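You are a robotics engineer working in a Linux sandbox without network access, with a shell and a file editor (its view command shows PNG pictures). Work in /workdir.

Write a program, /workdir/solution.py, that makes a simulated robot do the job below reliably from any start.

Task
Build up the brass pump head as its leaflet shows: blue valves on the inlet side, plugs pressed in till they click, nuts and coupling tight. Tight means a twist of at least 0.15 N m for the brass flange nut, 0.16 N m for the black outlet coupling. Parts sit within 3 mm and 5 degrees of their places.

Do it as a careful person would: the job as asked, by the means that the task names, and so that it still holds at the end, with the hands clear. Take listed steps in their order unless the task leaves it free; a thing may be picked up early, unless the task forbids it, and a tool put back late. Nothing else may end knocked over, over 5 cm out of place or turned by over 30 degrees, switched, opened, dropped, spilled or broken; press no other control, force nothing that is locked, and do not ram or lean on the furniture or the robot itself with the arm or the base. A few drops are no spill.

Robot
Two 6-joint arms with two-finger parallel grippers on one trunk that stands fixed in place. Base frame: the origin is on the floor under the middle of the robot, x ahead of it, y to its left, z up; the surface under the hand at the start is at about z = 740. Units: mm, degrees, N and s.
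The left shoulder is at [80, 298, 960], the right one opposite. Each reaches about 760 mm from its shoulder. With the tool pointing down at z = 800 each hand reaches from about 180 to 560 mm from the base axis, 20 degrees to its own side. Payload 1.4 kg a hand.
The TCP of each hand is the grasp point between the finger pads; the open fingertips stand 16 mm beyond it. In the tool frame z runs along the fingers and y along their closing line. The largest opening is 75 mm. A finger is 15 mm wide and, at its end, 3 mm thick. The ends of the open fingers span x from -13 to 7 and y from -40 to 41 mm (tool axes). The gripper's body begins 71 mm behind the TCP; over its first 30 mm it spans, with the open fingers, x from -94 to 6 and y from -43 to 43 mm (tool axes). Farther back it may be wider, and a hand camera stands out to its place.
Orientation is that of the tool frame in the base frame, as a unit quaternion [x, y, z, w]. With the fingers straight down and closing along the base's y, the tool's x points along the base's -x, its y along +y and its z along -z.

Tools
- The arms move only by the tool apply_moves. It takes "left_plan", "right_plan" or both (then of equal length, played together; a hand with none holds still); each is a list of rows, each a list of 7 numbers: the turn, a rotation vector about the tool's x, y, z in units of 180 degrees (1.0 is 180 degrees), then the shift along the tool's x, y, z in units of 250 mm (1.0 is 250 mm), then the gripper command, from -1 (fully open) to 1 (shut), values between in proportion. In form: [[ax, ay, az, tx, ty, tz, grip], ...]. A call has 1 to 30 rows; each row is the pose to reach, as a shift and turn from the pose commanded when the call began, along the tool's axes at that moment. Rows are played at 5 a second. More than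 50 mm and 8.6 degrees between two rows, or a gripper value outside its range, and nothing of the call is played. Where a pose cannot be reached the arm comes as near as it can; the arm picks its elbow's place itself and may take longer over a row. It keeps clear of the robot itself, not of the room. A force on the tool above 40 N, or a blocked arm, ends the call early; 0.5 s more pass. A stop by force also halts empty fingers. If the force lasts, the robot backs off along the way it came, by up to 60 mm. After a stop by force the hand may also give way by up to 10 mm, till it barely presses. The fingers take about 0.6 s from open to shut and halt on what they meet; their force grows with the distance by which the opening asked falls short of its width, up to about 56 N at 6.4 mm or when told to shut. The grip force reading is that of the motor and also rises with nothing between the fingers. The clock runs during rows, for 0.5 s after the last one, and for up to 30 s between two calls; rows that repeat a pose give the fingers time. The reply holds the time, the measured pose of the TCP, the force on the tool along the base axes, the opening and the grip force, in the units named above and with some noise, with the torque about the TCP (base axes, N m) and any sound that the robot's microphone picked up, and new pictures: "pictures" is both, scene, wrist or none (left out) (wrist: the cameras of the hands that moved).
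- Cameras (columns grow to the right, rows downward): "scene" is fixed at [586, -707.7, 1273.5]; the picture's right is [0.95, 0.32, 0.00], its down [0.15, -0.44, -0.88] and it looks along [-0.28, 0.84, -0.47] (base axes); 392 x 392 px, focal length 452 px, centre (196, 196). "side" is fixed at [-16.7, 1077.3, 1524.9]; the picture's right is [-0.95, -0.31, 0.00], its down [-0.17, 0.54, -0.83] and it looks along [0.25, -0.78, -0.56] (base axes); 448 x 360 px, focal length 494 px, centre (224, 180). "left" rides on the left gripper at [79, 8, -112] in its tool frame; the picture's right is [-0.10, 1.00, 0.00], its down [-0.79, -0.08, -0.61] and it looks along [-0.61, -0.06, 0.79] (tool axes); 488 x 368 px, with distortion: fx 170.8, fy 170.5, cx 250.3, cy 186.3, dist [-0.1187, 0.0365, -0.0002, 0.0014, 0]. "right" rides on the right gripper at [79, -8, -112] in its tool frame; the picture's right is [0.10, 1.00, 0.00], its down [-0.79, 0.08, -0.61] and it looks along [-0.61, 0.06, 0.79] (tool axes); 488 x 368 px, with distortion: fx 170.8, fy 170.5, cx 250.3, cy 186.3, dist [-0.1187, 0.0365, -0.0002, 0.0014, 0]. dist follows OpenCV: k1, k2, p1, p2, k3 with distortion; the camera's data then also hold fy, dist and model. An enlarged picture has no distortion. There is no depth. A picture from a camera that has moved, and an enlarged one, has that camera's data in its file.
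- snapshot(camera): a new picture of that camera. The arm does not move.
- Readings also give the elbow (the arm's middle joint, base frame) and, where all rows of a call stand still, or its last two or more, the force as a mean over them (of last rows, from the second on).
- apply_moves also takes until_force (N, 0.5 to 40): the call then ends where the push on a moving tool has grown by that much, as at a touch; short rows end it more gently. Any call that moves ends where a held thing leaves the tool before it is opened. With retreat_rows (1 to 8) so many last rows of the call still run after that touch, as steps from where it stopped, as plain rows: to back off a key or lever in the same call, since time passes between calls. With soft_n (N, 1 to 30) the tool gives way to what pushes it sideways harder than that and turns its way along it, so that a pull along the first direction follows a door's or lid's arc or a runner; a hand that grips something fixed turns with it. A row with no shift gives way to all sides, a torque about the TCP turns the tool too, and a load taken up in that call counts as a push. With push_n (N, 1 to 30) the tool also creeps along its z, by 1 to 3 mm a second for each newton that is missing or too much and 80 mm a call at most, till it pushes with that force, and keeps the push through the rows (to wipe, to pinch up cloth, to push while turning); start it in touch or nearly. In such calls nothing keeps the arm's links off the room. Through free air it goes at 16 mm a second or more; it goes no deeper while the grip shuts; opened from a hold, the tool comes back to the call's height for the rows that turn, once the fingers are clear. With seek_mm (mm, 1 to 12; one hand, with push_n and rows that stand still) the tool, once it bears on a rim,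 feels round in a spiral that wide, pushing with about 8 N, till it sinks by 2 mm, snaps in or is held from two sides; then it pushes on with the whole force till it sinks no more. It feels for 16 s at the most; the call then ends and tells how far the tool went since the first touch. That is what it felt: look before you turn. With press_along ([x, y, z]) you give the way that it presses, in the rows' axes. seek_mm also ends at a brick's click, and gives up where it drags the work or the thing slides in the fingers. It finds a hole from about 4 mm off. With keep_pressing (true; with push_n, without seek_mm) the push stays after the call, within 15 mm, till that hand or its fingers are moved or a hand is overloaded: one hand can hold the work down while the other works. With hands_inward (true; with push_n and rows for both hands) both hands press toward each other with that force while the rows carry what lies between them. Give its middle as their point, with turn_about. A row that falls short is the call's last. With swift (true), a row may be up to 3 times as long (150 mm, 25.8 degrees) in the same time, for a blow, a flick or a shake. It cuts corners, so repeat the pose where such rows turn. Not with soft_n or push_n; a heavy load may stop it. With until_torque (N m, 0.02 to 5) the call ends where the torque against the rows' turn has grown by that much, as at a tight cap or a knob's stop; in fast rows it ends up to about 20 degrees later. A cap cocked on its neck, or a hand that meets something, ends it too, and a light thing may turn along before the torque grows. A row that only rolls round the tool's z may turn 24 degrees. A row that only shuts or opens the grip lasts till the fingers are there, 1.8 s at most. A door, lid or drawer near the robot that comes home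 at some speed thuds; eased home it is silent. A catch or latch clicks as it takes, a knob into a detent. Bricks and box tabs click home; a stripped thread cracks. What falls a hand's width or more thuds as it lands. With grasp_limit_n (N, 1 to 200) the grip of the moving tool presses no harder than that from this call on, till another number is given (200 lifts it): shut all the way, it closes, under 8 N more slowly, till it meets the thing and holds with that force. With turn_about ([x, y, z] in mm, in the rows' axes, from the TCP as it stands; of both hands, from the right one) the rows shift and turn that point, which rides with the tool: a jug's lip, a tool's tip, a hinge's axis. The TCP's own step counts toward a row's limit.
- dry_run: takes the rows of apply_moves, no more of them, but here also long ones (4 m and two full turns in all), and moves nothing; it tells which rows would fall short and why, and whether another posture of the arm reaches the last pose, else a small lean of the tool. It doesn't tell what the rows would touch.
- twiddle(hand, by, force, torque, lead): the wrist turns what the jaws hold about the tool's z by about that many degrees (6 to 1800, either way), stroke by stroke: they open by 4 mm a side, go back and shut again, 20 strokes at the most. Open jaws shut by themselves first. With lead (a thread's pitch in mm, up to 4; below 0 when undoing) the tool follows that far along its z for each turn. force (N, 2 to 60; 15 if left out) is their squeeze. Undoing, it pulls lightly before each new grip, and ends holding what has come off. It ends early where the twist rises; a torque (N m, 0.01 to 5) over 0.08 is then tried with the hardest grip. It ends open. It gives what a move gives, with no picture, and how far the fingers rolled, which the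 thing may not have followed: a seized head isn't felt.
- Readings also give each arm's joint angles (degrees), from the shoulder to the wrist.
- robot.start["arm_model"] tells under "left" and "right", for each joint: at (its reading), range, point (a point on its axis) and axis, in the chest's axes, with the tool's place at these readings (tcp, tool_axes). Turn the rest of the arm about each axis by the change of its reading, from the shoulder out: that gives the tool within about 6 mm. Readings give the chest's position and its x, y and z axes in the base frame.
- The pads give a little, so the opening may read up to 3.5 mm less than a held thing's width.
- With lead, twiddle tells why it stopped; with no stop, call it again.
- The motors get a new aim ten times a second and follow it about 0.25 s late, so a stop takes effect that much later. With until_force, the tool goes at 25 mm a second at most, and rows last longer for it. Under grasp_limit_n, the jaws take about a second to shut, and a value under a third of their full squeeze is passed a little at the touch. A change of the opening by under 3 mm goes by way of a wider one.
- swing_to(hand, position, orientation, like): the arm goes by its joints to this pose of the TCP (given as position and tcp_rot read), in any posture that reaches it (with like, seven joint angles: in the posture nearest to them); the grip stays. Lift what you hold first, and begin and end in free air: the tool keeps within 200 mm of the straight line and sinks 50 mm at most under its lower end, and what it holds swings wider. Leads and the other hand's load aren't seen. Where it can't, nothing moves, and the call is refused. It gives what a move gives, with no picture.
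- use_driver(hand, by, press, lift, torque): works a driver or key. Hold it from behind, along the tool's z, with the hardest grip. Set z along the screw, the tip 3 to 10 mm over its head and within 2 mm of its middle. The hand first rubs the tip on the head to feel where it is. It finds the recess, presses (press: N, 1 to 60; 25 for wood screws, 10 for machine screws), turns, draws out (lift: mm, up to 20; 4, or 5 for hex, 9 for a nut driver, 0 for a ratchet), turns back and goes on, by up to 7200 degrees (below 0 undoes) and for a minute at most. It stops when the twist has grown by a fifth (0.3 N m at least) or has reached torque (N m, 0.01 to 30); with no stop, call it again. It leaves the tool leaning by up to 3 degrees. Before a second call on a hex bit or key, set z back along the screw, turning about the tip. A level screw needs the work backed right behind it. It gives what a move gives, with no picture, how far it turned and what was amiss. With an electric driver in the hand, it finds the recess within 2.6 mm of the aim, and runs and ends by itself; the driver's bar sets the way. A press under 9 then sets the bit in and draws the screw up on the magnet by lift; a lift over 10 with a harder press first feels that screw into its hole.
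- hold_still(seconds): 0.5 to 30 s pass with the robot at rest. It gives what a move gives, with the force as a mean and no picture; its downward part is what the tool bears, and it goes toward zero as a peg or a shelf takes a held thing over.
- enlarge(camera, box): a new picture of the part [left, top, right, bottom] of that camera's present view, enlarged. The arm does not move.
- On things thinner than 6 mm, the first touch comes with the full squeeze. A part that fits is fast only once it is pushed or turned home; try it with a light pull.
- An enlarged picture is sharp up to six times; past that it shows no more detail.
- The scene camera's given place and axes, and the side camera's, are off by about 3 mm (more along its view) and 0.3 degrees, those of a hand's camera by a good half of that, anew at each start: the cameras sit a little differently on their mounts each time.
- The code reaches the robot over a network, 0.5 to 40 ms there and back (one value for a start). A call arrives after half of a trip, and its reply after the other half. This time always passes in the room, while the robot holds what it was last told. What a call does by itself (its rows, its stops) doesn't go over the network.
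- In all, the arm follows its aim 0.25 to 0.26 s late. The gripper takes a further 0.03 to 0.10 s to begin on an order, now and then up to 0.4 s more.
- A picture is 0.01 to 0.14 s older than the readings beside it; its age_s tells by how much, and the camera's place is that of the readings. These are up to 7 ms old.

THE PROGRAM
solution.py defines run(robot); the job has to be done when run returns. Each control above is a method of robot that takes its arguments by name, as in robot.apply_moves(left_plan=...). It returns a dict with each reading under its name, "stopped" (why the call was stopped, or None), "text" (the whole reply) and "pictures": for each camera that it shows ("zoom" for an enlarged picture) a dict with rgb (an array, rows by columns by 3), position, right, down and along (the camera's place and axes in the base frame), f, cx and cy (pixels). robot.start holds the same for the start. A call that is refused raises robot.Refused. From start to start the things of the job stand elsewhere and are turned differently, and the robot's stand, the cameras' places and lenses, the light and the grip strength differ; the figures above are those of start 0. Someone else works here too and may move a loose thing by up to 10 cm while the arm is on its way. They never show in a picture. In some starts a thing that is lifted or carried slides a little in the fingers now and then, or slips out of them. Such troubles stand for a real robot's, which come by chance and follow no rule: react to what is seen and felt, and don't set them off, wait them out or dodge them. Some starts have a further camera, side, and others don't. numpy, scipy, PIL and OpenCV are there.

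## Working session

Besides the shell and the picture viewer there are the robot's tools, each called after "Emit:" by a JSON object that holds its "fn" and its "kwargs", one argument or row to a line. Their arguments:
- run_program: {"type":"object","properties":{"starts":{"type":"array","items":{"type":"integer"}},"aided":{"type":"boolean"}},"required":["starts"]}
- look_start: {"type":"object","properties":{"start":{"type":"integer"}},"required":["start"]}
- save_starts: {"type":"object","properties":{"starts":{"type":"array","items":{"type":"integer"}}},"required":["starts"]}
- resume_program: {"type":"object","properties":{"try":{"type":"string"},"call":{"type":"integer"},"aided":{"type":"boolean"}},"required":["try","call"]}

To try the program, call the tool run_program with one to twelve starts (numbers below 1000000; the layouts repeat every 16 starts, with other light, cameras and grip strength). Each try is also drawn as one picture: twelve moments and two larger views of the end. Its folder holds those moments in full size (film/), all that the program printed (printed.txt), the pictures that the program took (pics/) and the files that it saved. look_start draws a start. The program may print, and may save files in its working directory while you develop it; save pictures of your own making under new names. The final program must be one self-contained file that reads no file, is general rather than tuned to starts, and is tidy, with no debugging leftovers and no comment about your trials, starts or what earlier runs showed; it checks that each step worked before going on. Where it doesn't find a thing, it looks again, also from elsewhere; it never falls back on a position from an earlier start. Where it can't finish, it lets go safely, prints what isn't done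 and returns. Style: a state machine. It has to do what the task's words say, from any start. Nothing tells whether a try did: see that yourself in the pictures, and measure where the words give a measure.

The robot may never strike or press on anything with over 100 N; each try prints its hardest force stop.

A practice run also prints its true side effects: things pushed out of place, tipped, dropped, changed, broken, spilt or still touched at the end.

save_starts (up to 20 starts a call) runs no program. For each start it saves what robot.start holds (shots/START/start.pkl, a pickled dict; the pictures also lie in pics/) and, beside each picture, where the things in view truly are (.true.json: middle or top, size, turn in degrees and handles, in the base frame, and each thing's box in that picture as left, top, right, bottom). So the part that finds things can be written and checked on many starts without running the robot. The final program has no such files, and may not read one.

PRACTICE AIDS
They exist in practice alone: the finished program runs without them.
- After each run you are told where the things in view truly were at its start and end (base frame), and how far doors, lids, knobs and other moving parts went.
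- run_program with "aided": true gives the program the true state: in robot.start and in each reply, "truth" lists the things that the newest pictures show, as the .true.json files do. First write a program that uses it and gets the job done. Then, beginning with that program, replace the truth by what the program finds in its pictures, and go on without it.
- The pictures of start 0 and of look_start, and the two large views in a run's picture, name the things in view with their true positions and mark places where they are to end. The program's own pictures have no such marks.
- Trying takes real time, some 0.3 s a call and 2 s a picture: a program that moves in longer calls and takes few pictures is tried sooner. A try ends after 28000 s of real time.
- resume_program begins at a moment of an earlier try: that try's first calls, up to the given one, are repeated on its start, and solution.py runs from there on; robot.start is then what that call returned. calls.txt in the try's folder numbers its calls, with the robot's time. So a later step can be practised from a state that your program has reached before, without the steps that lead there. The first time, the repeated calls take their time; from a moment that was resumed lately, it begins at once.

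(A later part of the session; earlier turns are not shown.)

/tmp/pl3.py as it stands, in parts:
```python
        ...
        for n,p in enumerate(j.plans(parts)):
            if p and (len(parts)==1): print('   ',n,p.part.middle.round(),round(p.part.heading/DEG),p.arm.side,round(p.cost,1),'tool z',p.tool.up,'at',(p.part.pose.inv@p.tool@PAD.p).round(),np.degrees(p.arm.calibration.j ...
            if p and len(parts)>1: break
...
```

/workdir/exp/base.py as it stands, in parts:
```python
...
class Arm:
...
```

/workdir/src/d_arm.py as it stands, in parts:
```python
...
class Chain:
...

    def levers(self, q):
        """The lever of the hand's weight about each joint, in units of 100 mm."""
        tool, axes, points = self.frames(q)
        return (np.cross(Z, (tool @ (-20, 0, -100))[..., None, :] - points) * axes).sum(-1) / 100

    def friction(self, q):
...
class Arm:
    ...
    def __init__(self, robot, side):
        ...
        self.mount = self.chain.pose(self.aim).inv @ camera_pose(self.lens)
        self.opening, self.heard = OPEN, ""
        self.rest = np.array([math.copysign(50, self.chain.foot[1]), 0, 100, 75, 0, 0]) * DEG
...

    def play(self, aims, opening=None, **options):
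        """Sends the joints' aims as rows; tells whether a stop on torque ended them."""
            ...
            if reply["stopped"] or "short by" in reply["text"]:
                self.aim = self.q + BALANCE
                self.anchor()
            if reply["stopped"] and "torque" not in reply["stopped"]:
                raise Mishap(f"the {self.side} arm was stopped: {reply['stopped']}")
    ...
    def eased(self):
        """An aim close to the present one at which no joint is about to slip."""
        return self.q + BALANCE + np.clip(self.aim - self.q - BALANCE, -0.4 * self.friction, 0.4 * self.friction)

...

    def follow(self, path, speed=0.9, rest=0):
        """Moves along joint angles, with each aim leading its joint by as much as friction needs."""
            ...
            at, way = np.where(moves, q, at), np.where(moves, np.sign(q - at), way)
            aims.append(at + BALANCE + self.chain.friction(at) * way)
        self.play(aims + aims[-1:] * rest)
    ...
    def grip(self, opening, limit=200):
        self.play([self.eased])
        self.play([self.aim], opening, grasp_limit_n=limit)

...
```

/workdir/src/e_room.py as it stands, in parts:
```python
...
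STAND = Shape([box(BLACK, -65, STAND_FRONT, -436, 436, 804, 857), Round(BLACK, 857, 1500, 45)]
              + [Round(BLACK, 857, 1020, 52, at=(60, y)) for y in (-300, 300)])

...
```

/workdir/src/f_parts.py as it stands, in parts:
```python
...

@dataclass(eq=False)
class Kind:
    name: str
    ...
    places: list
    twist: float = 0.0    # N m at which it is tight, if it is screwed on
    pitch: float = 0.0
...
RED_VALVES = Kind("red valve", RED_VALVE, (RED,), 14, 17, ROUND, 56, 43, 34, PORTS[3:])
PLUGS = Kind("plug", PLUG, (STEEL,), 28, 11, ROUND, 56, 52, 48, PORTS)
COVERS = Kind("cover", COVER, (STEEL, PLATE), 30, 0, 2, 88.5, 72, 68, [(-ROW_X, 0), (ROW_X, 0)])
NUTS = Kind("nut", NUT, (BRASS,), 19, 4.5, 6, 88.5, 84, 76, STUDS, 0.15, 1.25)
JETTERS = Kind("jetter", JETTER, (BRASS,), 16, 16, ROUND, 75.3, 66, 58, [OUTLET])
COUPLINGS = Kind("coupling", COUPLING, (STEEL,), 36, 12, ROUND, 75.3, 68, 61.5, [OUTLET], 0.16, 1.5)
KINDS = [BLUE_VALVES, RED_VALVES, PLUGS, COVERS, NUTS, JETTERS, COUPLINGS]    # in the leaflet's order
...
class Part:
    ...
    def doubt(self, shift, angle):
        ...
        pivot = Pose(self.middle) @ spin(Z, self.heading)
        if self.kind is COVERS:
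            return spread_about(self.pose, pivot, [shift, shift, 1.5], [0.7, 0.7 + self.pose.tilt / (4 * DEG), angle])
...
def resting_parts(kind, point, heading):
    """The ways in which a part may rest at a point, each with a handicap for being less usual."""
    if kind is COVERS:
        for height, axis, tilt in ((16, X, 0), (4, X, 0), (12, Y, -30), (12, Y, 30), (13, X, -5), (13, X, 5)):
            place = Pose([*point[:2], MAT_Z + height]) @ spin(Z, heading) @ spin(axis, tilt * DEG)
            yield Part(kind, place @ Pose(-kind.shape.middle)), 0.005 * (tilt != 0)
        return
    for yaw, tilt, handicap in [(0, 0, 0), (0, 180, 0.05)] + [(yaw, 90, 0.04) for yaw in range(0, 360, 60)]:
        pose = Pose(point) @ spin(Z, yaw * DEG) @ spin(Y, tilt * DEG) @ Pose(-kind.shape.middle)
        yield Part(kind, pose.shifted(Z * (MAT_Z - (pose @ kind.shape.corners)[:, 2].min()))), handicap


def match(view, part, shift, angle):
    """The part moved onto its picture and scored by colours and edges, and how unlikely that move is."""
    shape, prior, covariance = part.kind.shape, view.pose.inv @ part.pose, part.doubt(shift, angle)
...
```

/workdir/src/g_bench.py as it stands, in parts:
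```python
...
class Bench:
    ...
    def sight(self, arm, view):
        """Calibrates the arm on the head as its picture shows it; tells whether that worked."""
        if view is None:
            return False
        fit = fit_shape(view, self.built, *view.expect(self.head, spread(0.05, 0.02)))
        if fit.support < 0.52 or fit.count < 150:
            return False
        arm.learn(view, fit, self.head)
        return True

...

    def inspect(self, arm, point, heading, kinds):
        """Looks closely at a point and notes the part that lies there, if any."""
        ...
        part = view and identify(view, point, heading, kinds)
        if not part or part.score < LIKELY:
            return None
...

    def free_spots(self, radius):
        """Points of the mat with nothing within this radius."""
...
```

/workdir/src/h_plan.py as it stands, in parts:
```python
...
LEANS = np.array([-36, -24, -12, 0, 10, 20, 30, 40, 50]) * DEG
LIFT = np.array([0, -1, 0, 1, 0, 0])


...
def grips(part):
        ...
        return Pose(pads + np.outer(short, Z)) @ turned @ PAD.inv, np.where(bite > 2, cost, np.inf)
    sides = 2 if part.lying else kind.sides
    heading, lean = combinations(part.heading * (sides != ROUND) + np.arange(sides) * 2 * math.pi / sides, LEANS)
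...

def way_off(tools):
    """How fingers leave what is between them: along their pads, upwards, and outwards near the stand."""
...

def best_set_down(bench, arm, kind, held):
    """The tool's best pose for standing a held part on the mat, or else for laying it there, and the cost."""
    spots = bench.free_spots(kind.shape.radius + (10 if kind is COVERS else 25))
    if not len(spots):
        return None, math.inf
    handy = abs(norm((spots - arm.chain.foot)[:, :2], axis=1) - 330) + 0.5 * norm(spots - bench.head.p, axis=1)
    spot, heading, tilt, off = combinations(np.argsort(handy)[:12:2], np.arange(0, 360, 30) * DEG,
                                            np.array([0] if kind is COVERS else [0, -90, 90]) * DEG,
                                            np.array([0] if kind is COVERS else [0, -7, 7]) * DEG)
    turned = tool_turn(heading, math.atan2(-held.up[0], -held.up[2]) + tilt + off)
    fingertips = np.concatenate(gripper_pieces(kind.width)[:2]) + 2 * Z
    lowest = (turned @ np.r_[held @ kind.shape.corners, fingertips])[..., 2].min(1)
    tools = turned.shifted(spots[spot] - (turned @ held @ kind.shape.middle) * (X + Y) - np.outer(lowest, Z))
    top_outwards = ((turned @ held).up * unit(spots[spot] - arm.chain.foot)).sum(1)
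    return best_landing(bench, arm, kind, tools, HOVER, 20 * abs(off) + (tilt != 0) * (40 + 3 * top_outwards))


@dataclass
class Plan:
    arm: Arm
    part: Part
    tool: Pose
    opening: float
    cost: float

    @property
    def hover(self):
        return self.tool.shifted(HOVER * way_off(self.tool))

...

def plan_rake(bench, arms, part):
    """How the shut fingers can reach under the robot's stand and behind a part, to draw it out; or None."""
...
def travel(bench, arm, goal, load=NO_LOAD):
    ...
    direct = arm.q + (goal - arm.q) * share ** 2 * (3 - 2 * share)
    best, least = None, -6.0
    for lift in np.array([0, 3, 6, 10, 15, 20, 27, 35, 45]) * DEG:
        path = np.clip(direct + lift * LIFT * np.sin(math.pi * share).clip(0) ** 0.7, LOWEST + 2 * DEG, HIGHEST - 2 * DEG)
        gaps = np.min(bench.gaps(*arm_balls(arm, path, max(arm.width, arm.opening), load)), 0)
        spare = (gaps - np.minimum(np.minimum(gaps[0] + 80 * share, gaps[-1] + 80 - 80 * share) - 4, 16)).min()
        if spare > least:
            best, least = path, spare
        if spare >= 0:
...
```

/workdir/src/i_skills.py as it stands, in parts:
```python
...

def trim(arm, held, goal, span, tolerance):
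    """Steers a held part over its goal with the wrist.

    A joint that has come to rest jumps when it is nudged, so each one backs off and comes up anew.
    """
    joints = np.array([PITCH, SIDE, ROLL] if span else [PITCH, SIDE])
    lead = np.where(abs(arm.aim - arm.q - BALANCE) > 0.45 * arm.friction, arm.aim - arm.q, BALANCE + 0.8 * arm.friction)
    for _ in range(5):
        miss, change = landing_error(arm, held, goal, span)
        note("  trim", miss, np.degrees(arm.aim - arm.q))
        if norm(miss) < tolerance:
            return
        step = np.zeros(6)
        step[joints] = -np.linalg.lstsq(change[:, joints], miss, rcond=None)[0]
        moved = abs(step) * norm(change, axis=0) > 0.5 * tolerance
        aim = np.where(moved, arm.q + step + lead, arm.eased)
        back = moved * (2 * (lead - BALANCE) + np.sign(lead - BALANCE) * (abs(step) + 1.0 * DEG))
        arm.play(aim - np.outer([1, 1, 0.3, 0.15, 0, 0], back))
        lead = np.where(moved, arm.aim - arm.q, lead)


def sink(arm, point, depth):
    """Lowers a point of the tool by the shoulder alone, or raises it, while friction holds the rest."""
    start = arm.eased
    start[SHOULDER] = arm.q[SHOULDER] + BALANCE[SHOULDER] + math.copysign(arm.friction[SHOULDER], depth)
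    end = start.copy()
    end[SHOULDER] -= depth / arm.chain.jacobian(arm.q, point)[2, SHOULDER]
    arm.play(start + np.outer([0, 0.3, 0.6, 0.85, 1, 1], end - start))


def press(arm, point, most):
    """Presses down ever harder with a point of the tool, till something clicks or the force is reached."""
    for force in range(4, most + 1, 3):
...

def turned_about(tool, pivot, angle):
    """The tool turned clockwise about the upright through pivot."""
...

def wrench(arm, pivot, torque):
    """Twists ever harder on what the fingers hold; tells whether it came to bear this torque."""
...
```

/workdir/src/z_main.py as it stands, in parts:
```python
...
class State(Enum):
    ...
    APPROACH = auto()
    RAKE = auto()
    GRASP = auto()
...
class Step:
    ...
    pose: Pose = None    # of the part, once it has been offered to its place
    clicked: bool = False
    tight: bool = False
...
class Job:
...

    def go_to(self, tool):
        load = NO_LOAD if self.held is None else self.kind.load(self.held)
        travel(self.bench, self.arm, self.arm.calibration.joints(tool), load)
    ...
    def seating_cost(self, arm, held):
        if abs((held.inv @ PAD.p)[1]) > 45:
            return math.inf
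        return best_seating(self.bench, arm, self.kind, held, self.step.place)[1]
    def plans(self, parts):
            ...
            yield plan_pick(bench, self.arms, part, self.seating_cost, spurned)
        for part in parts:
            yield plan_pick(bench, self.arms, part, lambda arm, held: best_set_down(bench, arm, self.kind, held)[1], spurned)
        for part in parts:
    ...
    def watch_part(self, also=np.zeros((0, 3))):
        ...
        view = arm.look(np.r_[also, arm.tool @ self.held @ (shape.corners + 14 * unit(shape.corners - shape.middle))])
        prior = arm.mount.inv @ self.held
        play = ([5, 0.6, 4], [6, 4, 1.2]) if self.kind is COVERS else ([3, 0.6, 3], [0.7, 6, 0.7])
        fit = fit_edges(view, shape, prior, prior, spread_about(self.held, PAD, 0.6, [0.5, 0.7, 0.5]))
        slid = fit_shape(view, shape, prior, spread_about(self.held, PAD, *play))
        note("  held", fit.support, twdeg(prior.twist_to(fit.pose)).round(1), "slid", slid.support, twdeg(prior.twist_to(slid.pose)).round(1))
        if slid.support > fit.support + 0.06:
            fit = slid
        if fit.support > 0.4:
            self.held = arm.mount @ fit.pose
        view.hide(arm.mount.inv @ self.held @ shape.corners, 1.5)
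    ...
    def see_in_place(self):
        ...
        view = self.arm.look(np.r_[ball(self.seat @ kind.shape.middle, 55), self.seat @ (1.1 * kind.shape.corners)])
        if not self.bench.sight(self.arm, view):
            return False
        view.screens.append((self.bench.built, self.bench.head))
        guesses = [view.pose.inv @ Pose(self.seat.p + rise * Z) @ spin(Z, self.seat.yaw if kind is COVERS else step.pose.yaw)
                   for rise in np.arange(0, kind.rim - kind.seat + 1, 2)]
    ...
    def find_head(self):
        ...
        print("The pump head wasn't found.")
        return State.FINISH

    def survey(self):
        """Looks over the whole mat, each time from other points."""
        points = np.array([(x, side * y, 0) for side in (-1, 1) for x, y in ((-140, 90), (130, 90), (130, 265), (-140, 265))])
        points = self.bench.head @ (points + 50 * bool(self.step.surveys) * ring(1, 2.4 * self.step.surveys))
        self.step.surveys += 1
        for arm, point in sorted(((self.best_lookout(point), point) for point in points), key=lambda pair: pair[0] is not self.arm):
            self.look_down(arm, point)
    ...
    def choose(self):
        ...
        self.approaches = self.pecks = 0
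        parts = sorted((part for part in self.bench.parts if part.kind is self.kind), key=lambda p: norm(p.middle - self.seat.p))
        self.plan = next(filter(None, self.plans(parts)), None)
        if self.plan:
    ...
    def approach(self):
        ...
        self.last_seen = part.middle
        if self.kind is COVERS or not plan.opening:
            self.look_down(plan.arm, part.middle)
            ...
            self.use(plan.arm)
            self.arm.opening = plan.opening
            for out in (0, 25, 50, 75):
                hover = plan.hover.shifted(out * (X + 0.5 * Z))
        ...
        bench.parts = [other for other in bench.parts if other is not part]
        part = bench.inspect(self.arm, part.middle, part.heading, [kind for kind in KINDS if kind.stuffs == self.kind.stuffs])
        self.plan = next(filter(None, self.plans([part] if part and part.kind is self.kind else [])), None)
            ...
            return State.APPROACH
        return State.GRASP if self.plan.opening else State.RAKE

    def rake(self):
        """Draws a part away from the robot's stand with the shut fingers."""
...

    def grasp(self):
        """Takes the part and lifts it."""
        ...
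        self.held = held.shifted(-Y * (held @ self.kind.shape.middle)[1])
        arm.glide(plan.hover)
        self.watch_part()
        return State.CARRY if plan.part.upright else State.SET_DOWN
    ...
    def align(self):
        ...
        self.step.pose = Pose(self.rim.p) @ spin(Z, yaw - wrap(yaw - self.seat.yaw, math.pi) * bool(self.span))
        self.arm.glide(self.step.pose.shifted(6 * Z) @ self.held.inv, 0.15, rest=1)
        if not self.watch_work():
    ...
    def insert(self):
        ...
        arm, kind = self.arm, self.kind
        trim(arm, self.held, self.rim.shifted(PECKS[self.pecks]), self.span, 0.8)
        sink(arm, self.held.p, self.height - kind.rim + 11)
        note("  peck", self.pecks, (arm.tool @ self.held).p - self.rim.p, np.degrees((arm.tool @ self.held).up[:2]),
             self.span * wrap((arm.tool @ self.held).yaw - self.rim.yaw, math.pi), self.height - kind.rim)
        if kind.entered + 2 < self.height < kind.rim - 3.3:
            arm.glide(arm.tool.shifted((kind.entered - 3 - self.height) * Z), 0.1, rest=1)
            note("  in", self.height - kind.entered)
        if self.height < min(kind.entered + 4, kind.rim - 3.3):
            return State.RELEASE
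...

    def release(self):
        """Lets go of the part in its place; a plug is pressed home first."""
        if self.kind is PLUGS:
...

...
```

```bash
cd /workdir && rm -rf /tmp/src_v2 && cp -r src /tmp/src_v2 && cat > /tmp/e.py <<'E'
from sub import sub
import re
def between(f,a,b,new):
    f='/workdir/src/'+f; s=open(f).read(); i=s.index(a); j=s.index(b,i) if b else len(s); open(f,'w').write(s[:i]+new+s[j:])
# ---- arm
sub('d_arm.py','''    def levers(self, q):
        """The lever of the hand's weight about each joint, in units of 100 mm."""
        tool, axes, points = self.frames(q)
        return (np.cross(Z, (tool @ (-20, 0, -100))[..., None, :] - points) * axes).sum(-1) / 100
''','''    def levers(self, q, point=(-20, 0, -100)):
        """The lever about each joint of the hand's weight, or one at another point, in units of 100 mm."""
        tool, axes, points = self.frames(q)
        return (np.cross(Z, (tool @ point)[..., None, :] - points) * axes).sum(-1) / 100

    def give(self, q, point, force):
        """How far the joints give under a weight at a point of the tool."""
        return 100 * self.levers(q, point) * force / STIFFNESS
''')
sub('d_arm.py','self.opening, self.heard = OPEN, ""','self.opening, self.weight, self.heard = OPEN, 0.0, ""')
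sub('d_arm.py','''    def play(self, aims''','''    def balanced(self, q):
        """The aims that keep the joints at ease at these angles, with what the hand carries."""
        return q + BALANCE - self.chain.give(q, (0, 0, TIP - 10), self.weight)

    @property
    def lead(self):
        return self.aim - self.balanced(self.q)

    def play(self, aims''')
sub('d_arm.py','''                self.aim = self.q + BALANCE
                self.anchor()
''','''                self.aim = self.balanced(self.q)
                self.anchor()
            if not reply["stopped"] and abs(self.aim - part[-1]).max() > 5 * DEG:
                raise Mishap(f"the {self.side} arm didn't get there")
''')
between('d_arm.py','        return self.q + BALANCE + np.clip','    def follow','''        return self.balanced(self.q) + np.clip(self.lead, -0.4 * self.friction, 0.4 * self.friction)

    def bearing_down(self, q, point, force):
        """The aim at which a point of the tool presses down with a force."""
        return q + BALANCE + self.chain.give(q, point, force) + self.chain.friction(q) * (np.arange(6) == SHOULDER)

''')
sub('d_arm.py','aims.append(at + BALANCE + self.chain.friction(at) * way)','aims.append(self.balanced(at) + self.chain.friction(at) * way)')
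sub('d_arm.py','''        self.play([self.eased])
        self.play([self.aim], opening, grasp_limit_n=limit)''','''        self.weight = 0.0
        if abs(self.lead).max() > 2 * DEG:
            self.play([self.eased])
        self.play([self.eased], opening, grasp_limit_n=limit)''')
sub('e_room.py','Round(BLACK, 857, 1020, 52, at=(60, y))','Round(BLACK, 857, 1020, 65, at=(60, y))')
# ---- parts
sub('f_parts.py','''    twist: float = 0.0 ''','''    weight: float = 0.0
    twist: float = 0.0 ''')
sub('f_parts.py','56, 52, 48, PORTS)','56, 52, 48, PORTS, 0.6)')
sub('f_parts.py','88.5, 72, 68, [(-ROW_X, 0), (ROW_X, 0)])','88.5, 74, 68, [(-ROW_X, 0), (ROW_X, 0)], 3.3)')
sub('f_parts.py','STUDS, 0.15, 1.25)','STUDS, 0.2, 0.15, 1.25)')
sub('f_parts.py','[OUTLET], 0.16, 1.5)','[OUTLET], 0.5, 0.16, 1.5)')
# ---- skills
between('i_skills.py','def trim(','def press(','''def trim(arm, held, goal, span, tolerance):
    """Steers a held part over its goal with the wrist; tells whether it got near.

    A joint that has come to rest jumps when it is nudged, so each one backs off and comes up anew.
    """
    joints = np.array([PITCH, SIDE, ROLL] if span else [PITCH, SIDE])
    lead = np.where(abs(arm.lead) > 0.45 * arm.friction, arm.lead, 0.8 * arm.friction)
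    for turns_left in range(5, -1, -1):
        miss, change = landing_error(arm, held, goal, span)
        note("  trim", miss, np.degrees(arm.lead))
        if norm(miss) < tolerance or not turns_left or abs(lead[joints]).max() > 3 * DEG:
            break
        step = np.zeros(6)
        step[joints] = -np.linalg.lstsq(change[:, joints], miss, rcond=None)[0]
        moved = abs(step) * norm(change, axis=0) > 0.5 * tolerance
        aim = np.where(moved, arm.balanced(arm.q + step) + lead, arm.eased)
        back = moved * (2 * lead + np.sign(lead) * (abs(step) + 1.0 * DEG))
        arm.play(aim - np.outer([1, 1, 0.3, 0.15, 0, 0], back))
        lead = np.where(moved, arm.lead, lead)
    return norm(miss) < 3


def sink(arm, point, depth):
    """Lowers a point of the tool by the shoulder alone, while friction holds the other joints."""
    start = arm.eased
    start[SHOULDER] = (arm.balanced(arm.q) + arm.friction)[SHOULDER]
    end = start.copy()
    end[SHOULDER] -= depth / arm.chain.jacobian(arm.q, point)[2, SHOULDER]
    arm.play(start + np.outer([0, 0.3, 0.6, 0.85, 1, 1], end - start))


''')
between('i_skills.py','def turned_about','def wrench','''def bearing_along(arm, tools, point, force):
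    """The aims that take the tool through a stack of poses while a point of it presses down."""
    path = arm.calibration.joints(tools)
    ways = np.clip(np.gradient(path, axis=0) / (0.15 * DEG), -1, 1) * (np.arange(6) != SHOULDER)
    return arm.bearing_down(path, point, force) + arm.chain.friction(path) * ways


def turned_about(tool, pivot, angle):
    """The tool turned clockwise about the upright through pivot."""
    return Pose(pivot) @ spin(Z, -angle) @ Pose(-pivot) @ tool


def stroke(arm, pivot, angle, pitch):
    """Screws on what the fingers hold by an angle, bearing down lightly; tells whether it resisted."""
    angles = np.linspace(0, angle, max(math.ceil(angle / (7.5 * DEG)), 1) + 1)
    tools = turned_about(arm.tool, pivot, angles).shifted(np.outer(-angles * pitch / (2 * math.pi), Z))
    aims = bearing_along(arm, tools, arm.tool.inv @ pivot, 1.5)
    return any(arm.play(part, until_torque=0.1) or arm.torque[2] > 0.27
               for part in np.array_split(aims, math.ceil(len(aims) / 14)))


''')
# ---- plan
sub('h_plan.py','LIFT = np.array([0, -1, 0, 1, 0, 0])\n','''HEEL = np.array([-7, 0, TIP])    # the back corner of the fingertips
ARCHES = [size * DEG * np.array(arch) for size in (0, 3, 6, 10, 15, 20, 27, 35)
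          for arch in ((0, -1, 0, 1, 0, 0), (0, -0.6, -0.8, 1.1, 0, 0), (0, 0.2, -1.5, 0.8, 0, 0))][2:]
''')
between('h_plan.py','    if kind is COVERS:\n        heading, lean, side, along','    sides = 2 if','''    if kind is COVERS:
        heading, lean, side, along = combinations(part.heading + np.array([-90, 90]) * DEG, LEANS[1:-2],
                                                  np.array([0, -7, 7, -14, 14, -20, 20]) * DEG, (0, -22, 22))
        turned, pads = tool_turn(heading, lean, side), part.pose @ (kind.shape.middle + np.outer(along, Y))
        closing = turned.R[:, :, 1]
        askew = np.arcsin(abs(closing @ part.pose.up))
        sunk = np.minimum(pads[:, 2] - MAT_Z - 0.8 - dip(lean) - 25 * abs(np.sin(side)), 5)
        bite = dip(lean) + 4 + sunk - 15 * np.sin(askew)
        cost = abs(lean) + 8 * askew + abs(along) / 15 + np.maximum(7 - bite, 0)
        tools = Pose(pads - sunk[:, None] * (Z - closing * closing[:, 2:])) @ turned @ PAD.inv
        return tools, np.where((bite > 2.5) & (askew < 24 * DEG), cost, np.inf)
''')
between('h_plan.py','def best_set_down','@dataclass\nclass Plan','''def best_set_down(bench, arm, kind, held):
    """The tool's best pose for standing a held part on the mat, or else for laying it there, and the cost."""
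    spots = bench.free_spots(kind.widest / 2 + 28)
    if not len(spots):
        return None, math.inf
    handy = abs(norm((spots - arm.chain.foot)[:, :2], axis=1) - 330) + 0.5 * norm(spots - bench.head.p, axis=1)
    spot, heading, tilt, off = combinations(np.argsort(handy)[:40 if kind is COVERS else 12:2], np.arange(0, 360, 30) * DEG,
                                            np.array([0] if kind is COVERS else [0, -90, 90]) * DEG,
                                            np.array([0] if kind is COVERS else [0, -7, 7]) * DEG)
    turned = tool_turn(heading, math.atan2(-held.up[0], -held.up[2]) + tilt + off)
    fingertips = np.concatenate(gripper_pieces(kind.width)[:2]) + 2 * Z
    lowest = (turned @ np.r_[held @ kind.shape.corners, fingertips])[..., 2].min(1)
    tools = turned.shifted(spots[spot] - (turned @ held @ kind.shape.middle) * (X + Y) - np.outer(lowest, Z))
    top_outwards = ((turned @ held).up * unit(spots[spot] - arm.chain.foot)).sum(1)
    roomy = bench.room(tools @ kind.load(held)[:, :3]).min(1) > kind.widest / 2 + 10
    return best_landing(bench, arm, kind, tools, HOVER,
                        np.where(roomy, 20 * abs(off) + (tilt != 0) * (40 + 3 * top_outwards), np.inf))


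''')
sub('h_plan.py','''    opening: float
    cost: float

    @property
    def hover''','''    opening: float
    cost: float
    track: np.ndarray = None    # where a dragged part is led, counted from where it is met

    @property
    def hover''')
between('h_plan.py','def plan_rake','@dataclass\nclass Strokes','''def trail(track, axis):
    """Points along a cover, for each point of a track along which it is dragged by one hole."""
    tail, points = track[0] - 112 * axis, []
    for hole in track:
        axis = unit(hole - tail)
        tail = hole - 112 * axis
        points.append(hole - np.outer(np.linspace(0, 2 * STUD_Y, 9), axis))
    return np.array(points)


def plan_drag(bench, arms, part):
    """How a fingertip in one of its holes can drag a cover to where it can be taken; or None."""
    share, plans = np.linspace(0, 1, 13), []
    for end, ahead, aside in zip(*combinations((-1, 1), (70, 120, 170), (-75, -40, 0, 40, 75))):
        axis, hole = unit(end * part.pose.R[:, 1] * (X + Y)), part.pose @ (0, end * STUD_Y, 8)
        track = np.outer(share, ahead * axis) + np.outer(share ** 3, aside * np.cross(Z, axis))
        swept = trail(hole + track, axis)
        tight = (bench.room(swept, part) - 16).clip(-20, 0)
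        cost = (ahead / 100 - tight.mean() * 4 - tight[-1].sum() / 3 + max(STAND_FRONT + 58 - swept[-1, 4, 0], 0) / 3)
        for arm, heading in zip(*combinations(arms, np.array([-30, 0, 30]) * DEG)) if cost < 25 else ():
            tool = Pose(hole) @ tool_turn(heading, -22 * DEG) @ Pose(-HEEL)
            reach = rate(bench, arm, tool.shifted(track), 0, (0, HOVER), part, way_off(tool)).max()
            plans.append(Plan(arm, part, tool, 0, cost + reach / 2, track))
    return cheapest(plans)


''')
between('h_plan.py','    best, least = None, -6.0','        spare =','''    best, least = None, -6.0
    for arch in ARCHES:
        path = np.clip(direct + arch * np.sin(math.pi * share).clip(0) ** 0.7, LOWEST + 2 * DEG, HIGHEST - 2 * DEG)
        gaps = np.min(bench.gaps(*arm_balls(arm, path, max(arm.width, arm.opening), load)), 0)
''')
sub('h_plan.py','''.min()
        if spare > least:''','''.min()
        spare -= 4 * (not allowed(arm, path[3:-3], max(arm.width, arm.opening)).all())
        if spare > least:''')
# ---- bench
between('g_bench.py','    def free_spots',None,'''    def room(self, points, but=None):
        """How far points are from anything on the mat, seen from above."""
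        low, tall = self.clutter(points)
        level = (points * (X + Y) + (MAT_Z + 8) * Z).reshape(-1, 1, 3)
        known = np.min([shape.gaps(pose.inv @ level, np.array([FAR])) for shape, pose in self.things(but)[1:]], 0) + FAR
        return np.minimum(np.minimum(low, tall - 30), known.reshape(low.shape))

    def free_spots(self, radius):
        """Points of the mat with nothing within this radius."""
        spots = (self.head @ GRID[::12, ::12]).reshape(-1, 3)
        return spots[(self.room(spots) > radius) & (spots[:, 0] > STAND_FRONT + 80)]
''')
sub('g_bench.py','def inspect(self, arm, point, heading, kinds):','def inspect(self, arm, point, heading, kinds, expected=False):')
sub('g_bench.py','''        if not part or part.score < LIKELY:''','''        if not part or part.score < LIKELY - 0.1 * (expected and norm(part.middle - point) < 8):''')
# ---- main
sub('z_main.py','    RAKE = auto()','    DRAG = auto()')
sub('z_main.py','''    def go_to(self, tool):
''','''    def open_to(self, opening):
        if abs(self.arm.width - opening) > 3:
            self.arm.grip(opening)

    def go_to(self, tool):
''')
sub('z_main.py','''        if abs((held.inv @ PAD.p)[1]) > 45:
''','''        if abs(held.up[1]) > 0.37:
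''')
sub('z_main.py','''        for part in parts:
            yield plan_rake(bench, self.arms, part)''','''        for part in parts * (self.kind is COVERS):
            yield plan_drag(bench, self.arms, part)''')
between('z_main.py','        prior = arm.mount.inv @ self.held\n','        if fit.support > 0.4:','''        prior = arm.mount.inv @ self.held
        fit = fit_edges(view, shape, prior, prior, spread_about(self.held, PAD, 0.6, [0.5, 0.7, 0.5]))
        note("  held", fit.support, twdeg(prior.twist_to(fit.pose)).round(1))
        if fit.support < 0.7:
            slid = max((fit_shape(view, shape, arm.mount.inv @ held, doubt) for held, doubt in slides(self.kind, self.held)),
                       key=lambda fit: fit.support)
            note("    slid", slid.support, twdeg(prior.twist_to(slid.pose)).round(1))
            fit = slid if slid.support > fit.support + 0.06 else fit
''')
sub('h_plan.py','''def way_off(''','''def slides(kind, held):
    """Where a part may have got to between the fingers: guesses, each with its covariance."""
    if kind is not COVERS:
        return [(held, spread_about(held, PAD, [3, 0.6, 3], [0.7, 6, 0.7]))]
    pivot = Pose(held @ kind.shape.middle, held.R)
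    guesses = [pivot @ spin(axis, angle * DEG) @ pivot.inv @ held for axis, angle in ((X, 0), (X, -12), (X, 12), (Y, -24), (Y, 24))]
    return [(guess, spread_about(guess, pivot, [0.8, 4, 4], [4, 4, 1.2])) for guess in guesses]


def way_off(''')
sub('z_main.py','if self.kind is COVERS or not plan.opening:','if self.kind is COVERS:')
sub('z_main.py','''            self.arm.opening = plan.opening
            for out''','''            self.open_to(plan.opening)
            for out''')
sub('z_main.py','''        part = bench.inspect(self.arm, part.middle, part.heading, [kind for kind in KINDS if kind.stuffs == self.kind.stuffs])''','''        alike = [kind for kind in KINDS if kind.stuffs == self.kind.stuffs]
        part = bench.inspect(self.arm, part.middle, part.heading, alike, expected=True)''')
sub('z_main.py','return State.GRASP if self.plan.opening else State.RAKE','return State.GRASP if self.plan.track is None else State.DRAG')
between('z_main.py','    def rake(self):','    def grasp','''    def drag(self):
        """Leads a cover out into the open, with the corner of the shut fingers in its hole."""
        self.use(self.plan.arm)
        arm, plan = self.arm, self.plan
        self.open_to(0)
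        self.go_to(plan.hover)
        arm.glide(plan.tool.shifted(6 * Z), 0.15, rest=1)
        trim(arm, Pose(HEEL), Pose(plan.tool @ HEEL), 0, 1.5)
        sink(arm, HEEL, 14)
        note("  hooked", arm.tool @ HEEL - plan.tool @ HEEL)
        peek(self.robot, plan.tool @ HEEL, 60)
        self.bench.parts.remove(plan.part)
        track = np.linspace(plan.track[:-1], plan.track[1:], 2, endpoint=False, axis=1).reshape(-1, 3)
        arm.play(bearing_along(arm, arm.tool.shifted(track - 2 * Z), HEEL, 6))
        note("  dragged", arm.tool @ HEEL - plan.tool @ HEEL, plan.track[-1], np.degrees(arm.lead), arm.force)
        peek(self.robot, self.last_seen + plan.track[-1] / 2, 160)
        arm.glide(arm.tool.shifted(HOVER * way_off(arm.tool)))
        self.last_seen = plan.part.middle + 0.7 * plan.track[-1]
        return State.SEARCH

''')
sub('z_main.py','''        arm.opening = plan.opening
        self.bench.failed''','''        self.open_to(plan.opening)
        self.bench.failed''')
sub('z_main.py','''        arm.glide(plan.hover)
''','''        arm.weight = self.kind.weight
        arm.glide(plan.hover)
''')
sub('z_main.py','self.arm.glide(self.step.pose.shifted(6 * Z) @ self.held.inv, 0.15, rest=1)','self.arm.glide(self.step.pose.shifted((6 + self.span / 30) * Z) @ self.held.inv, 0.15, rest=1)')
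sub('z_main.py','''        trim(arm, self.held, self.rim.shifted(PECKS[self.pecks]), self.span, 0.8)
        sink(arm, self.held.p, self.height - kind.rim + 11)
''','''        if trim(arm, self.held, self.rim.shifted(PECKS[self.pecks]), self.span, 0.8):
            sink(arm, self.held.p, self.height - kind.rim + 11)
''')
sub('z_main.py','''        if kind.entered + 2 < self.height < kind.rim - 3.3:''','''        centred = norm(((arm.tool @ self.held).p - self.rim.p)[:2]) < 6
        if centred and kind.entered + 3 < self.height < kind.rim - 3.3:''')
sub('z_main.py','        if self.height < min(kind.entered + 4','        if centred and self.height < min(kind.entered + 4')
between('z_main.py','    def release(self):','    def check','''    def release(self):
        """Lets go of the part in its place; a plug is pressed home first, a cover nudged till it has sunk."""
        arm = self.arm
        if self.kind is PLUGS:
            press(arm, self.held.p, 19)
            self.step.clicked = arm.clicked
        if self.kind is COVERS:
            arm.grip(self.kind.width + 6)
            self.held, self.step.left_at = None, arm.tool
            sway = np.outer([13, -13, 13, 0], arm.tool.R[:, 1] * (X + Y))
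            arm.follow(arm.calibration.joints(arm.tool.shifted(sway)), 0.15)
        self.let_go()
        return State.CHECK

''')
sub('z_main.py','''    clicked: bool = False''','''    left_at: Pose = None    # of the tool, when it let go
    clicked: bool = False''')
sub('z_main.py','''        if not self.bench.sight(self.arm, view):
            return False
        view.screens.append((self.bench.built, self.bench.head))
''','''        if view is None:
            return False
        view.screens = [(kind.shape, self.seat)]
        if not self.bench.sight(self.arm, view):
            return False
        view.screens = [(self.bench.built, self.bench.head)]
''')
sub('z_main.py','''            return State.FINISH
        arm.grip(0)
''','''            return State.FINISH
        if self.step.left_at is not None and self.step.pushes % 3:
            self.open_to(self.kind.width + 13)
            self.go_to(self.step.left_at.shifted(30 * Z))
            arm.glide(self.step.left_at, 0.15, rest=1)
            return State.RELEASE
        arm.grip(0)
''')
sub('z_main.py','if self.step.pushes > 3:','if self.step.pushes > 6:')
sub('z_main.py','        self.arm.opening = self.kind.widest + 16\n','        self.open_to(self.kind.widest + 16)\n')
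sub('z_main.py','''        parts = sorted((part for part in self.bench.parts if part.kind is self.kind), key=lambda p: norm(p.middle - self.seat.p))
''','''        parts = sorted((part for part in self.bench.parts if part.kind is self.kind), key=lambda part: -part.score)
        parts = sorted(parts[:sum(step.kind is self.kind for step in self.steps)], key=lambda p: norm(p.middle - self.seat.p))
''')
sub('tools/hook.py',"_wrap(None,'plan_rake',lambda p,*a:note('  rakeplan',*((p.arm.side,p.cost,np.degrees(p.arm.calibration.joints(p.tool)).round(),p.tool@(TIP*Z),p.tool.up)","_wrap(None,'plan_drag',lambda p,*a:note('  dragplan',*((p.arm.side,p.cost,np.degrees(p.arm.calibration.joints(p.tool)).round(),p.tool@HEEL,p.track[-1])")
sub('tools/hook.py',"'grasp','rake','recover'","'grasp','drag','recover','engage'")
E
./py /tmp/e.py && cat >> tools/sub.py <<'E'
def between(f,a,b,new):
    f='/workdir/'+f if '/' in f else '/workdir/src/'+f
    s=open(f).read(); assert s.count(a)==1,(f,a,s.count(a)); i=s.index(a); j=s.index(b,i) if b else len(s); open(f,'w').write(s[:i]+new+s[j:])
E
sed -i "s/'at',(p.part.pose.inv/p.track[-1] if p.track is not None else '','at',(p.part.pose.inv/" /tmp/pl3.py; (./py /tmp/pl3.py 0 1 2 3 5 6 7 8 > /tmp/o1.txt & ./py /tmp/pl3.py 9 10 11 12 13 14 15 > /tmp/o2.txt; wait); cat /tmp/o1.txt /tmp/o2.txt
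```

```text
0
    0 [218.  23. 756.] -9 left 6.9 tool z [-0.17 -0.32 -0.93]  at [-1. -0. -1.] [-55.  27. 126.  17.  19.  41.] 0.3s
    1 [218.  23. 756.] -9 right 4.8 tool z [ 0.  0. -1.]  at [ 0.  0. -1.] [ 66.  43.  98.  40.   0. -15.] 2.3s
    2 [218.  23. 756.] -9 right 1.4 tool z [-0.37  0.   -0.93] [ 28.56 -75.4    0.  ] at [ -5. -77.  15.] [ 45.  40. 108.  49. -15.  43.] 5.0s
1
    0 [288.   3. 752.] 4 left 10.8 tool z [ 0.24  0.02 -0.97]  at [-0. -0.  4.] [-61.  40. 103.  30. -13.  25.] 1.9s
    1 [288.   3. 752.] 4 left 1.4 tool z [-0.37  0.   -0.93] [35.02 72.62  0.  ] at [ 1. 76. 17.] [-34.  48.  94.  57.  12. -32.] 3.4s
2
    0 [220. -32. 756.] 0 left 6.2 tool z [ 0.   -0.34 -0.94]  at [ 0. -0. -1.] [-63.  31. 120.  11.   9.  26.] 0.3s
    1 [220. -32. 756.] 0 left 5.0 tool z [ 0. -0. -1.]  at [ 0. -0. -1.] [-67.  44.  95.  41.  -0.  23.] 2.3s
    2 [220. -32. 756.] 0 left 1.4 tool z [-0.32 -0.19 -0.93] [75. 70.  0.] at [-4. 74. 15.] [-39.  34. 119.  35.  21. -68.] 4.9s
3
    0 [220. -82. 756.] 0 right 6.0 tool z [ 0.    0.17 -0.98]  at [ 0.  0. -1.] [ 55.  21. 135.  16.  -6. -34.] 0.4s
    1 [220. -82. 756.] 0 left 5.1 tool z [ 0. -0. -1.]  at [ 0. -0. -1.] [-69.  53.  78.  49.  -0.  21.] 2.6s
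    2 [220. -82. 756.] 0 right 1.4 tool z [-0.37  0.   -0.93] [ 40. -70.   0.] at [ -5. -76.  15.] [ 28.  33. 122.  45. -10.  27.] 5.2s
5
    0 [218. -38. 756.] -5 right 6.3 tool z [ 0.02  0.17 -0.98]  at [-0. -0. -1.] [ 60.  27. 126.  19.  -4. -25.] 0.4s
    1 [218. -38. 756.] -5 right 5.0 tool z [ 0.  0. -1.]  at [-0.  0. -1.] [ 62.  34. 115.  32.   0. -23.] 2.7s
    2 [218. -38. 756.] -5 right 1.4 tool z [-0.32 -0.19 -0.93] [ 33.75 -73.22   0.  ] at [ -4. -79.  15.] [ 45.  39. 110.  53.  -5.  14.] 5.3s
6
    0 [269. -36. 756.] 9 left 6.3 tool z [ 0.08 -0.49 -0.87]  at [ 0.  0. -1.] [-55.  31. 123.  -2.  13.  23.] 0.3s
    1 [269. -36. 756.] 9 left 4.3 tool z [ 0. -0. -1.]  at [ 0. -0. -1.] [-60.  49.  85.  45.  -0.  21.] 2.0s
    2 [269. -36. 756.] 9 left 1.4 tool z [-0.32 -0.19 -0.93] [63.13 80.87  0.  ] at [-4. 74. 15.] [-36.  39. 109.  41.  20. -65.] 3.9s
7
    1 [380. -72. 756.] 0 right 4.5 tool z [ 0.  0. -1.]  at [ 0.  0. -1.] [ 40.  46.  91.  43.   0. -50.] 1.7s
    2 [380. -72. 756.] 0 right 1.5 tool z [-0.32  0.19 -0.93] [-75. -70.  -0.] at [ -4. -74.  15.] [ 14.  52.  84.  60. -15.  42.] 3.0s
8
    0 [426. -44. 756.] 45 left 8.2 tool z [ 0.4  -0.08 -0.91]  at [0. 0. 2.] [-48.  54.  77.  29. -14.   2.] 0.3s
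    1 [426. -44. 756.] 45 right 4.5 tool z [ 0. -0. -1.]  at [-0. -0. -1.] [30. 53. 78. 49. -0. 75.] 2.1s
    2 [426. -44. 756.] 45 left 1.6 tool z [-0.32 -0.19 -0.93] [  3.54 102.53   0.  ] at [-4. 77. 15.] [-31.  60.  67.  64.  19. -59.] 3.0s
9
    0 [205. -82. 752.] 4 left 8.4 tool z [-0.09 -0.35 -0.93]  at [-0.  0.  3.] [-65.  38. 106.  19.  13.  17.] 0.3s
    1 [205. -82. 752.] 4 left 6.8 tool z [-0.12 -0.01 -0.99]  at [-0. -0.  1.] [-68.  54.  76.  52.   7.  18.] 1.3s
    2 [205. -82. 752.] 4 right 1.4 tool z [-0.32 -0.19 -0.93] [ 44.79 -67.04  -0.  ] at [ -4. -78.  15.] [ 39.  36. 118.  48.  -3.   8.] 3.5s
10
    0 [291.  13. 753.] 5 left 5.3 tool z [ 0.34  0.03 -0.94]  at [ 0. -0.  5.] [-63.  38. 108.  25. -19.  24.] 1.9s
    1 [291.  13. 753.] 5 left 1.4 tool z [-0.37  0.   -0.93] [33.75 73.22  0.  ] at [-1. 76. 17.] [-33.  47.  95.  57.  12. -31.] 3.6s
11
    0 [320. -32. 756.] 0 left 8.3 tool z [ 0.11 -0.5  -0.86]  at [ 1.  0. -0.] [-50.  34. 118.   0.  14.  39.] 0.2s
    1 [320. -32. 756.] 0 left 4.4 tool z [ 0. -0. -1.]  at [ 0. -0. -1.] [-55.  53.  77.  49.  -0.  35.] 2.0s
    2 [320. -32. 756.] 0 right 1.4 tool z [-0.32  0.19 -0.93] [  0. -70.   0.] at [ -4. -74.  15.] [ 22.  43. 101.  50. -17.  50.] 3.8s
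12
    2 [173.  49. 744.] -1 left 3.0 tool z [-0.37  0.   -0.93] [ 77.96 168.67   0.  ] at [-5. 76. 15.] [-39.  32. 128.  38.  14. -37.] 1.9s
13
    0 [ 202. -111.  756.] -7 right 8.2 tool z [-0.26 -0.18 -0.95]  at [-1. -0.  1.] [ 54.  37. 115.  46.  -6. -31.] 0.3s
    1 [ 202. -111.  756.] -7 right 6.6 tool z [-0.24  0.03 -0.97]  at [-1.  0.  0.] [ 50.  28. 126.  34. -12. -33.] 1.4s
    2 [ 202. -111.  756.] -7 right 1.4 tool z [-0.32  0.19 -0.93] [ 65.91 -78.62   0.  ] at [ -4. -74.  15.] [ 16.  23. 140.  33. -16.  44.] 3.6s
14
    1 [189.  28. 751.] 0 left 1.4 tool z [-0.32 -0.19 -0.93] [75. 70.  0.] at [ 0. 74. 16.] [-34.  27. 135.  29.  20. -62.] 1.7s
15
    0 [ 192. -155.  754.] 12 right 8.7 tool z [-0.27  0.15 -0.95]  at [-0. -0.  3.] [ 22.  18. 149.  25. -14. 100.] 0.2s
    1 [ 192. -155.  754.] 12 right 8.0 tool z [-0.27  0.15 -0.95]  at [-0. -0.  3.] [ 22.  18. 149.  25. -14. 100.] 1.1s
    2 [ 192. -155.  754.] 12 right 1.4 tool z [-0.37  0.   -0.93] [ 53.68 -60.15  -0.  ] at [ -5. -75.  15.] [ 16.  29. 131.  42.  -6.  15.] 2.6s
```

```bash
cd /workdir && cat > /tmp/e.py <<'E'
from sub import *
sub('h_plan.py','LEANS[1:-2],','LEANS[1:-1],')
sub('h_plan.py','cost = abs(lean) + 8 * askew','cost = 3 * lean ** 2 + 8 * askew')
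E
./py /tmp/e.py; ./py /tmp/pl3.py 7; cat > /tmp/a9.py <<'E'
from dev import *
for run,call in (('017_start33',75),('017_start33',125),('017_start42',168),('017_start32',92),('017_start32',106),('017_start47',92),('017_start47',103),('017_start47',125),('017_start44',80),('017_start46',80)):
    j=getjob(run,call); b=j.bench
    parts=sorted([p for p in b.parts if p.kind is COVERS],key=lambda p:p.middle[0]); part=parts[-1 if call==75 else 0]
    for n,plan in enumerate(j.plans([part])):
        if not plan: continue
        arm=plan.arm; goal=arm.calibration.joints(plan.hover); arm.width=arm.opening=plan.opening; P=[]; arm.follow=lambda path,rest=0:P.append(path)
        try: travel(b,arm,goal); T=arm.chain.pose(P[0]).p; ok=(T[:,2].max().round(),T[:,0].min().round(),T[:,0].max().round())
        except Mishap as e: ok=e
        print(run,call,n,part.middle.round(),arm.side,round(plan.cost,1),np.degrees(goal).round(),plan.tool.up,None if plan.track is None else plan.track[-1],ok)
E
./py /tmp/a9.py
```

```text
7
    1 [380. -72. 756.] 0 right 4.5 tool z [ 0.  0. -1.]  at [ 0.  0. -1.] [ 40.  46.  91.  43.   0. -50.] 1.5s
    2 [380. -72. 756.] 0 right 1.5 tool z [-0.32  0.19 -0.93] [-75. -70.  -0.] at [ -4. -74.  15.] [ 14.  52.  84.  60. -15.  42.] 2.7s
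017_start33 75 0 [372.  16. 755.] left 12.7 [-28.  38. 100.  27.  40.  44.] [-0.09 -0.66 -0.74] None (np.float64(974.0), np.float64(336.0), np.float64(389.0))
017_start33 75 1 [372.  16. 755.] left 8.7 [-34.  48.  77.  54.  25.  47.] [-0.17 -0.37 -0.91] None (np.float64(974.0), np.float64(336.0), np.float64(389.0))
017_start33 125 1 [287.   1. 751.] right 1.4 [ 28.  38. 100.  57. -18.  55.] [-0.32  0.19 -0.93] [-34.52 -72.86   0.  ] (np.float64(998.0), np.float64(222.0), np.float64(359.0))
017_start32 92 0 [222.  22. 755.] left 9.8 [-56.  15. 132.  11.  23.  41.] [-0.08 -0.49 -0.87] None (np.float64(982.0), np.float64(207.0), np.float64(222.0))
017_start32 92 1 [222.  22. 755.] right 8.3 [ 64.  34. 101.  48.   1. -12.] [ 0.  0. -1.] None (np.float64(999.0), np.float64(215.0), np.float64(361.0))
017_start32 92 2 [222.  22. 755.] left 1.4 [-29.  25. 120.  48.  21. -56.] [-0.32 -0.19 -0.93] [11.72 69.01  0.  ] (np.float64(978.0), np.float64(207.0), np.float64(230.0))
017_start32 106 0 [221.  23. 755.] right 9.5 [ 62.  22. 119.  22.  -6. -13.] [ 0.06  0.34 -0.94] None (np.float64(980.0), np.float64(212.0), np.float64(223.0))
017_start32 106 1 [221.  23. 755.] right 7.6 [ 64.  34. 101.  48.   0. -12.] [ 0.  0. -1.] None (np.float64(981.0), np.float64(212.0), np.float64(219.0))
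017_start32 106 2 [221.  23. 755.] left 1.4 [-29.  25. 120.  48.  21. -56.] [-0.32 -0.19 -0.93] [11.34 69.08  0.  ] (np.float64(998.0), np.float64(219.0), np.float64(324.0))
017_start47 92 0 [ 193. -146.  752.] right 10.6 [ 31.  10. 138.  46.  -3. 107.] [-0.24 -0.05 -0.97] None (np.float64(975.0), np.float64(198.0), np.float64(214.0))
017_start47 92 1 [ 193. -146.  752.] right 10.0 [ 31.  10. 138.  46.  -3. 107.] [-0.24 -0.05 -0.97] None (np.float64(975.0), np.float64(198.0), np.float64(214.0))
017_start47 92 2 [ 193. -146.  752.] right 1.8 [  6.  15. 134.  50. -10.  33.] [-0.32  0.19 -0.93] [ 53.98 -59.89   0.  ] (np.float64(972.0), np.float64(202.0), np.float64(220.0))
017_start47 103 0 [ 193. -146.  752.] right 11.0 [ 31.  10. 138.  46.  -3. 107.] [-0.24 -0.05 -0.97] None (np.float64(977.0), np.float64(198.0), np.float64(214.0))
017_start47 103 1 [ 193. -146.  752.] right 10.3 [ 31.  10. 138.  46.  -3. 107.] [-0.24 -0.05 -0.97] None (np.float64(977.0), np.float64(198.0), np.float64(214.0))
017_start47 103 2 [ 193. -146.  752.] right 1.4 [  6.  15. 134.  50. -10.  33.] [-0.32  0.19 -0.93] [ 54.03 -59.84   0.  ] (np.float64(974.0), np.float64(202.0), np.float64(219.0))
017_start47 125 0 [ 193. -145.  752.] right 10.8 [ 31.  10. 138.  46.  -3. 107.] [-0.24 -0.05 -0.97] None (np.float64(976.0), np.float64(198.0), np.float64(214.0))
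017_start47 125 1 [ 193. -145.  752.] right 10.2 [ 31.  10. 138.  46.  -3. 107.] [-0.24 -0.05 -0.97] None (np.float64(976.0), np.float64(198.0), np.float64(214.0))
017_start47 125 2 [ 193. -145.  752.] right 1.4 [  6.  15. 134.  50. -10.  33.] [-0.32  0.19 -0.93] [ 54.04 -59.83   0.  ] (np.float64(973.0), np.float64(202.0), np.float64(219.0))
017_start44 80 2 [172.  49. 743.] right 5.7 [ 48.  39. 102.  53. -17.  45.] [-0.37  0.   -0.93] [  71.66 -171.44    0.  ] (np.float64(997.0), np.float64(203.0), np.float64(351.0))
017_start46 80 1 [185.  27. 751.] left 8.1 [-31.  19. 131.  40.  19. -58.] [-0.32 -0.19 -0.93] [ 39.61 120.13   0.  ] (np.float64(997.0), np.float64(204.0), np.float64(315.0))
```

```bash
cd /workdir && cat >> tools/dev.py <<'E'
def mapim(j):
    b=j.bench; im=np.zeros(b.clear.shape+(3,),np.uint8); im[b.clear]=(0,110,0); im[b.to_low<0]=(150,150,150); im[b.to_tall<0]=(200,60,60)
    for sh,p in b.things()[1:]:
        for s in sh.solids: cv2.polylines(im,[cv2.convexHull(np.rint((b.head.inv@p@s.corners-GRID[0,0])[:,:2]/CELL).astype(np.int32))],True,(255,255,0))
    return np.ascontiguousarray(im[::-1])
E
cat > /tmp/a10.py <<'E'
from dev import *
tile([mapim(getjob(r,c)) for r,c in (('017_start33',75),('017_start33',125),('017_start42',168),('017_start32',92),('017_start44',80),('017_start46',80))],'view/c4.png',3)
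E
./py /tmp/a10.py
```

```text
(no output)
```

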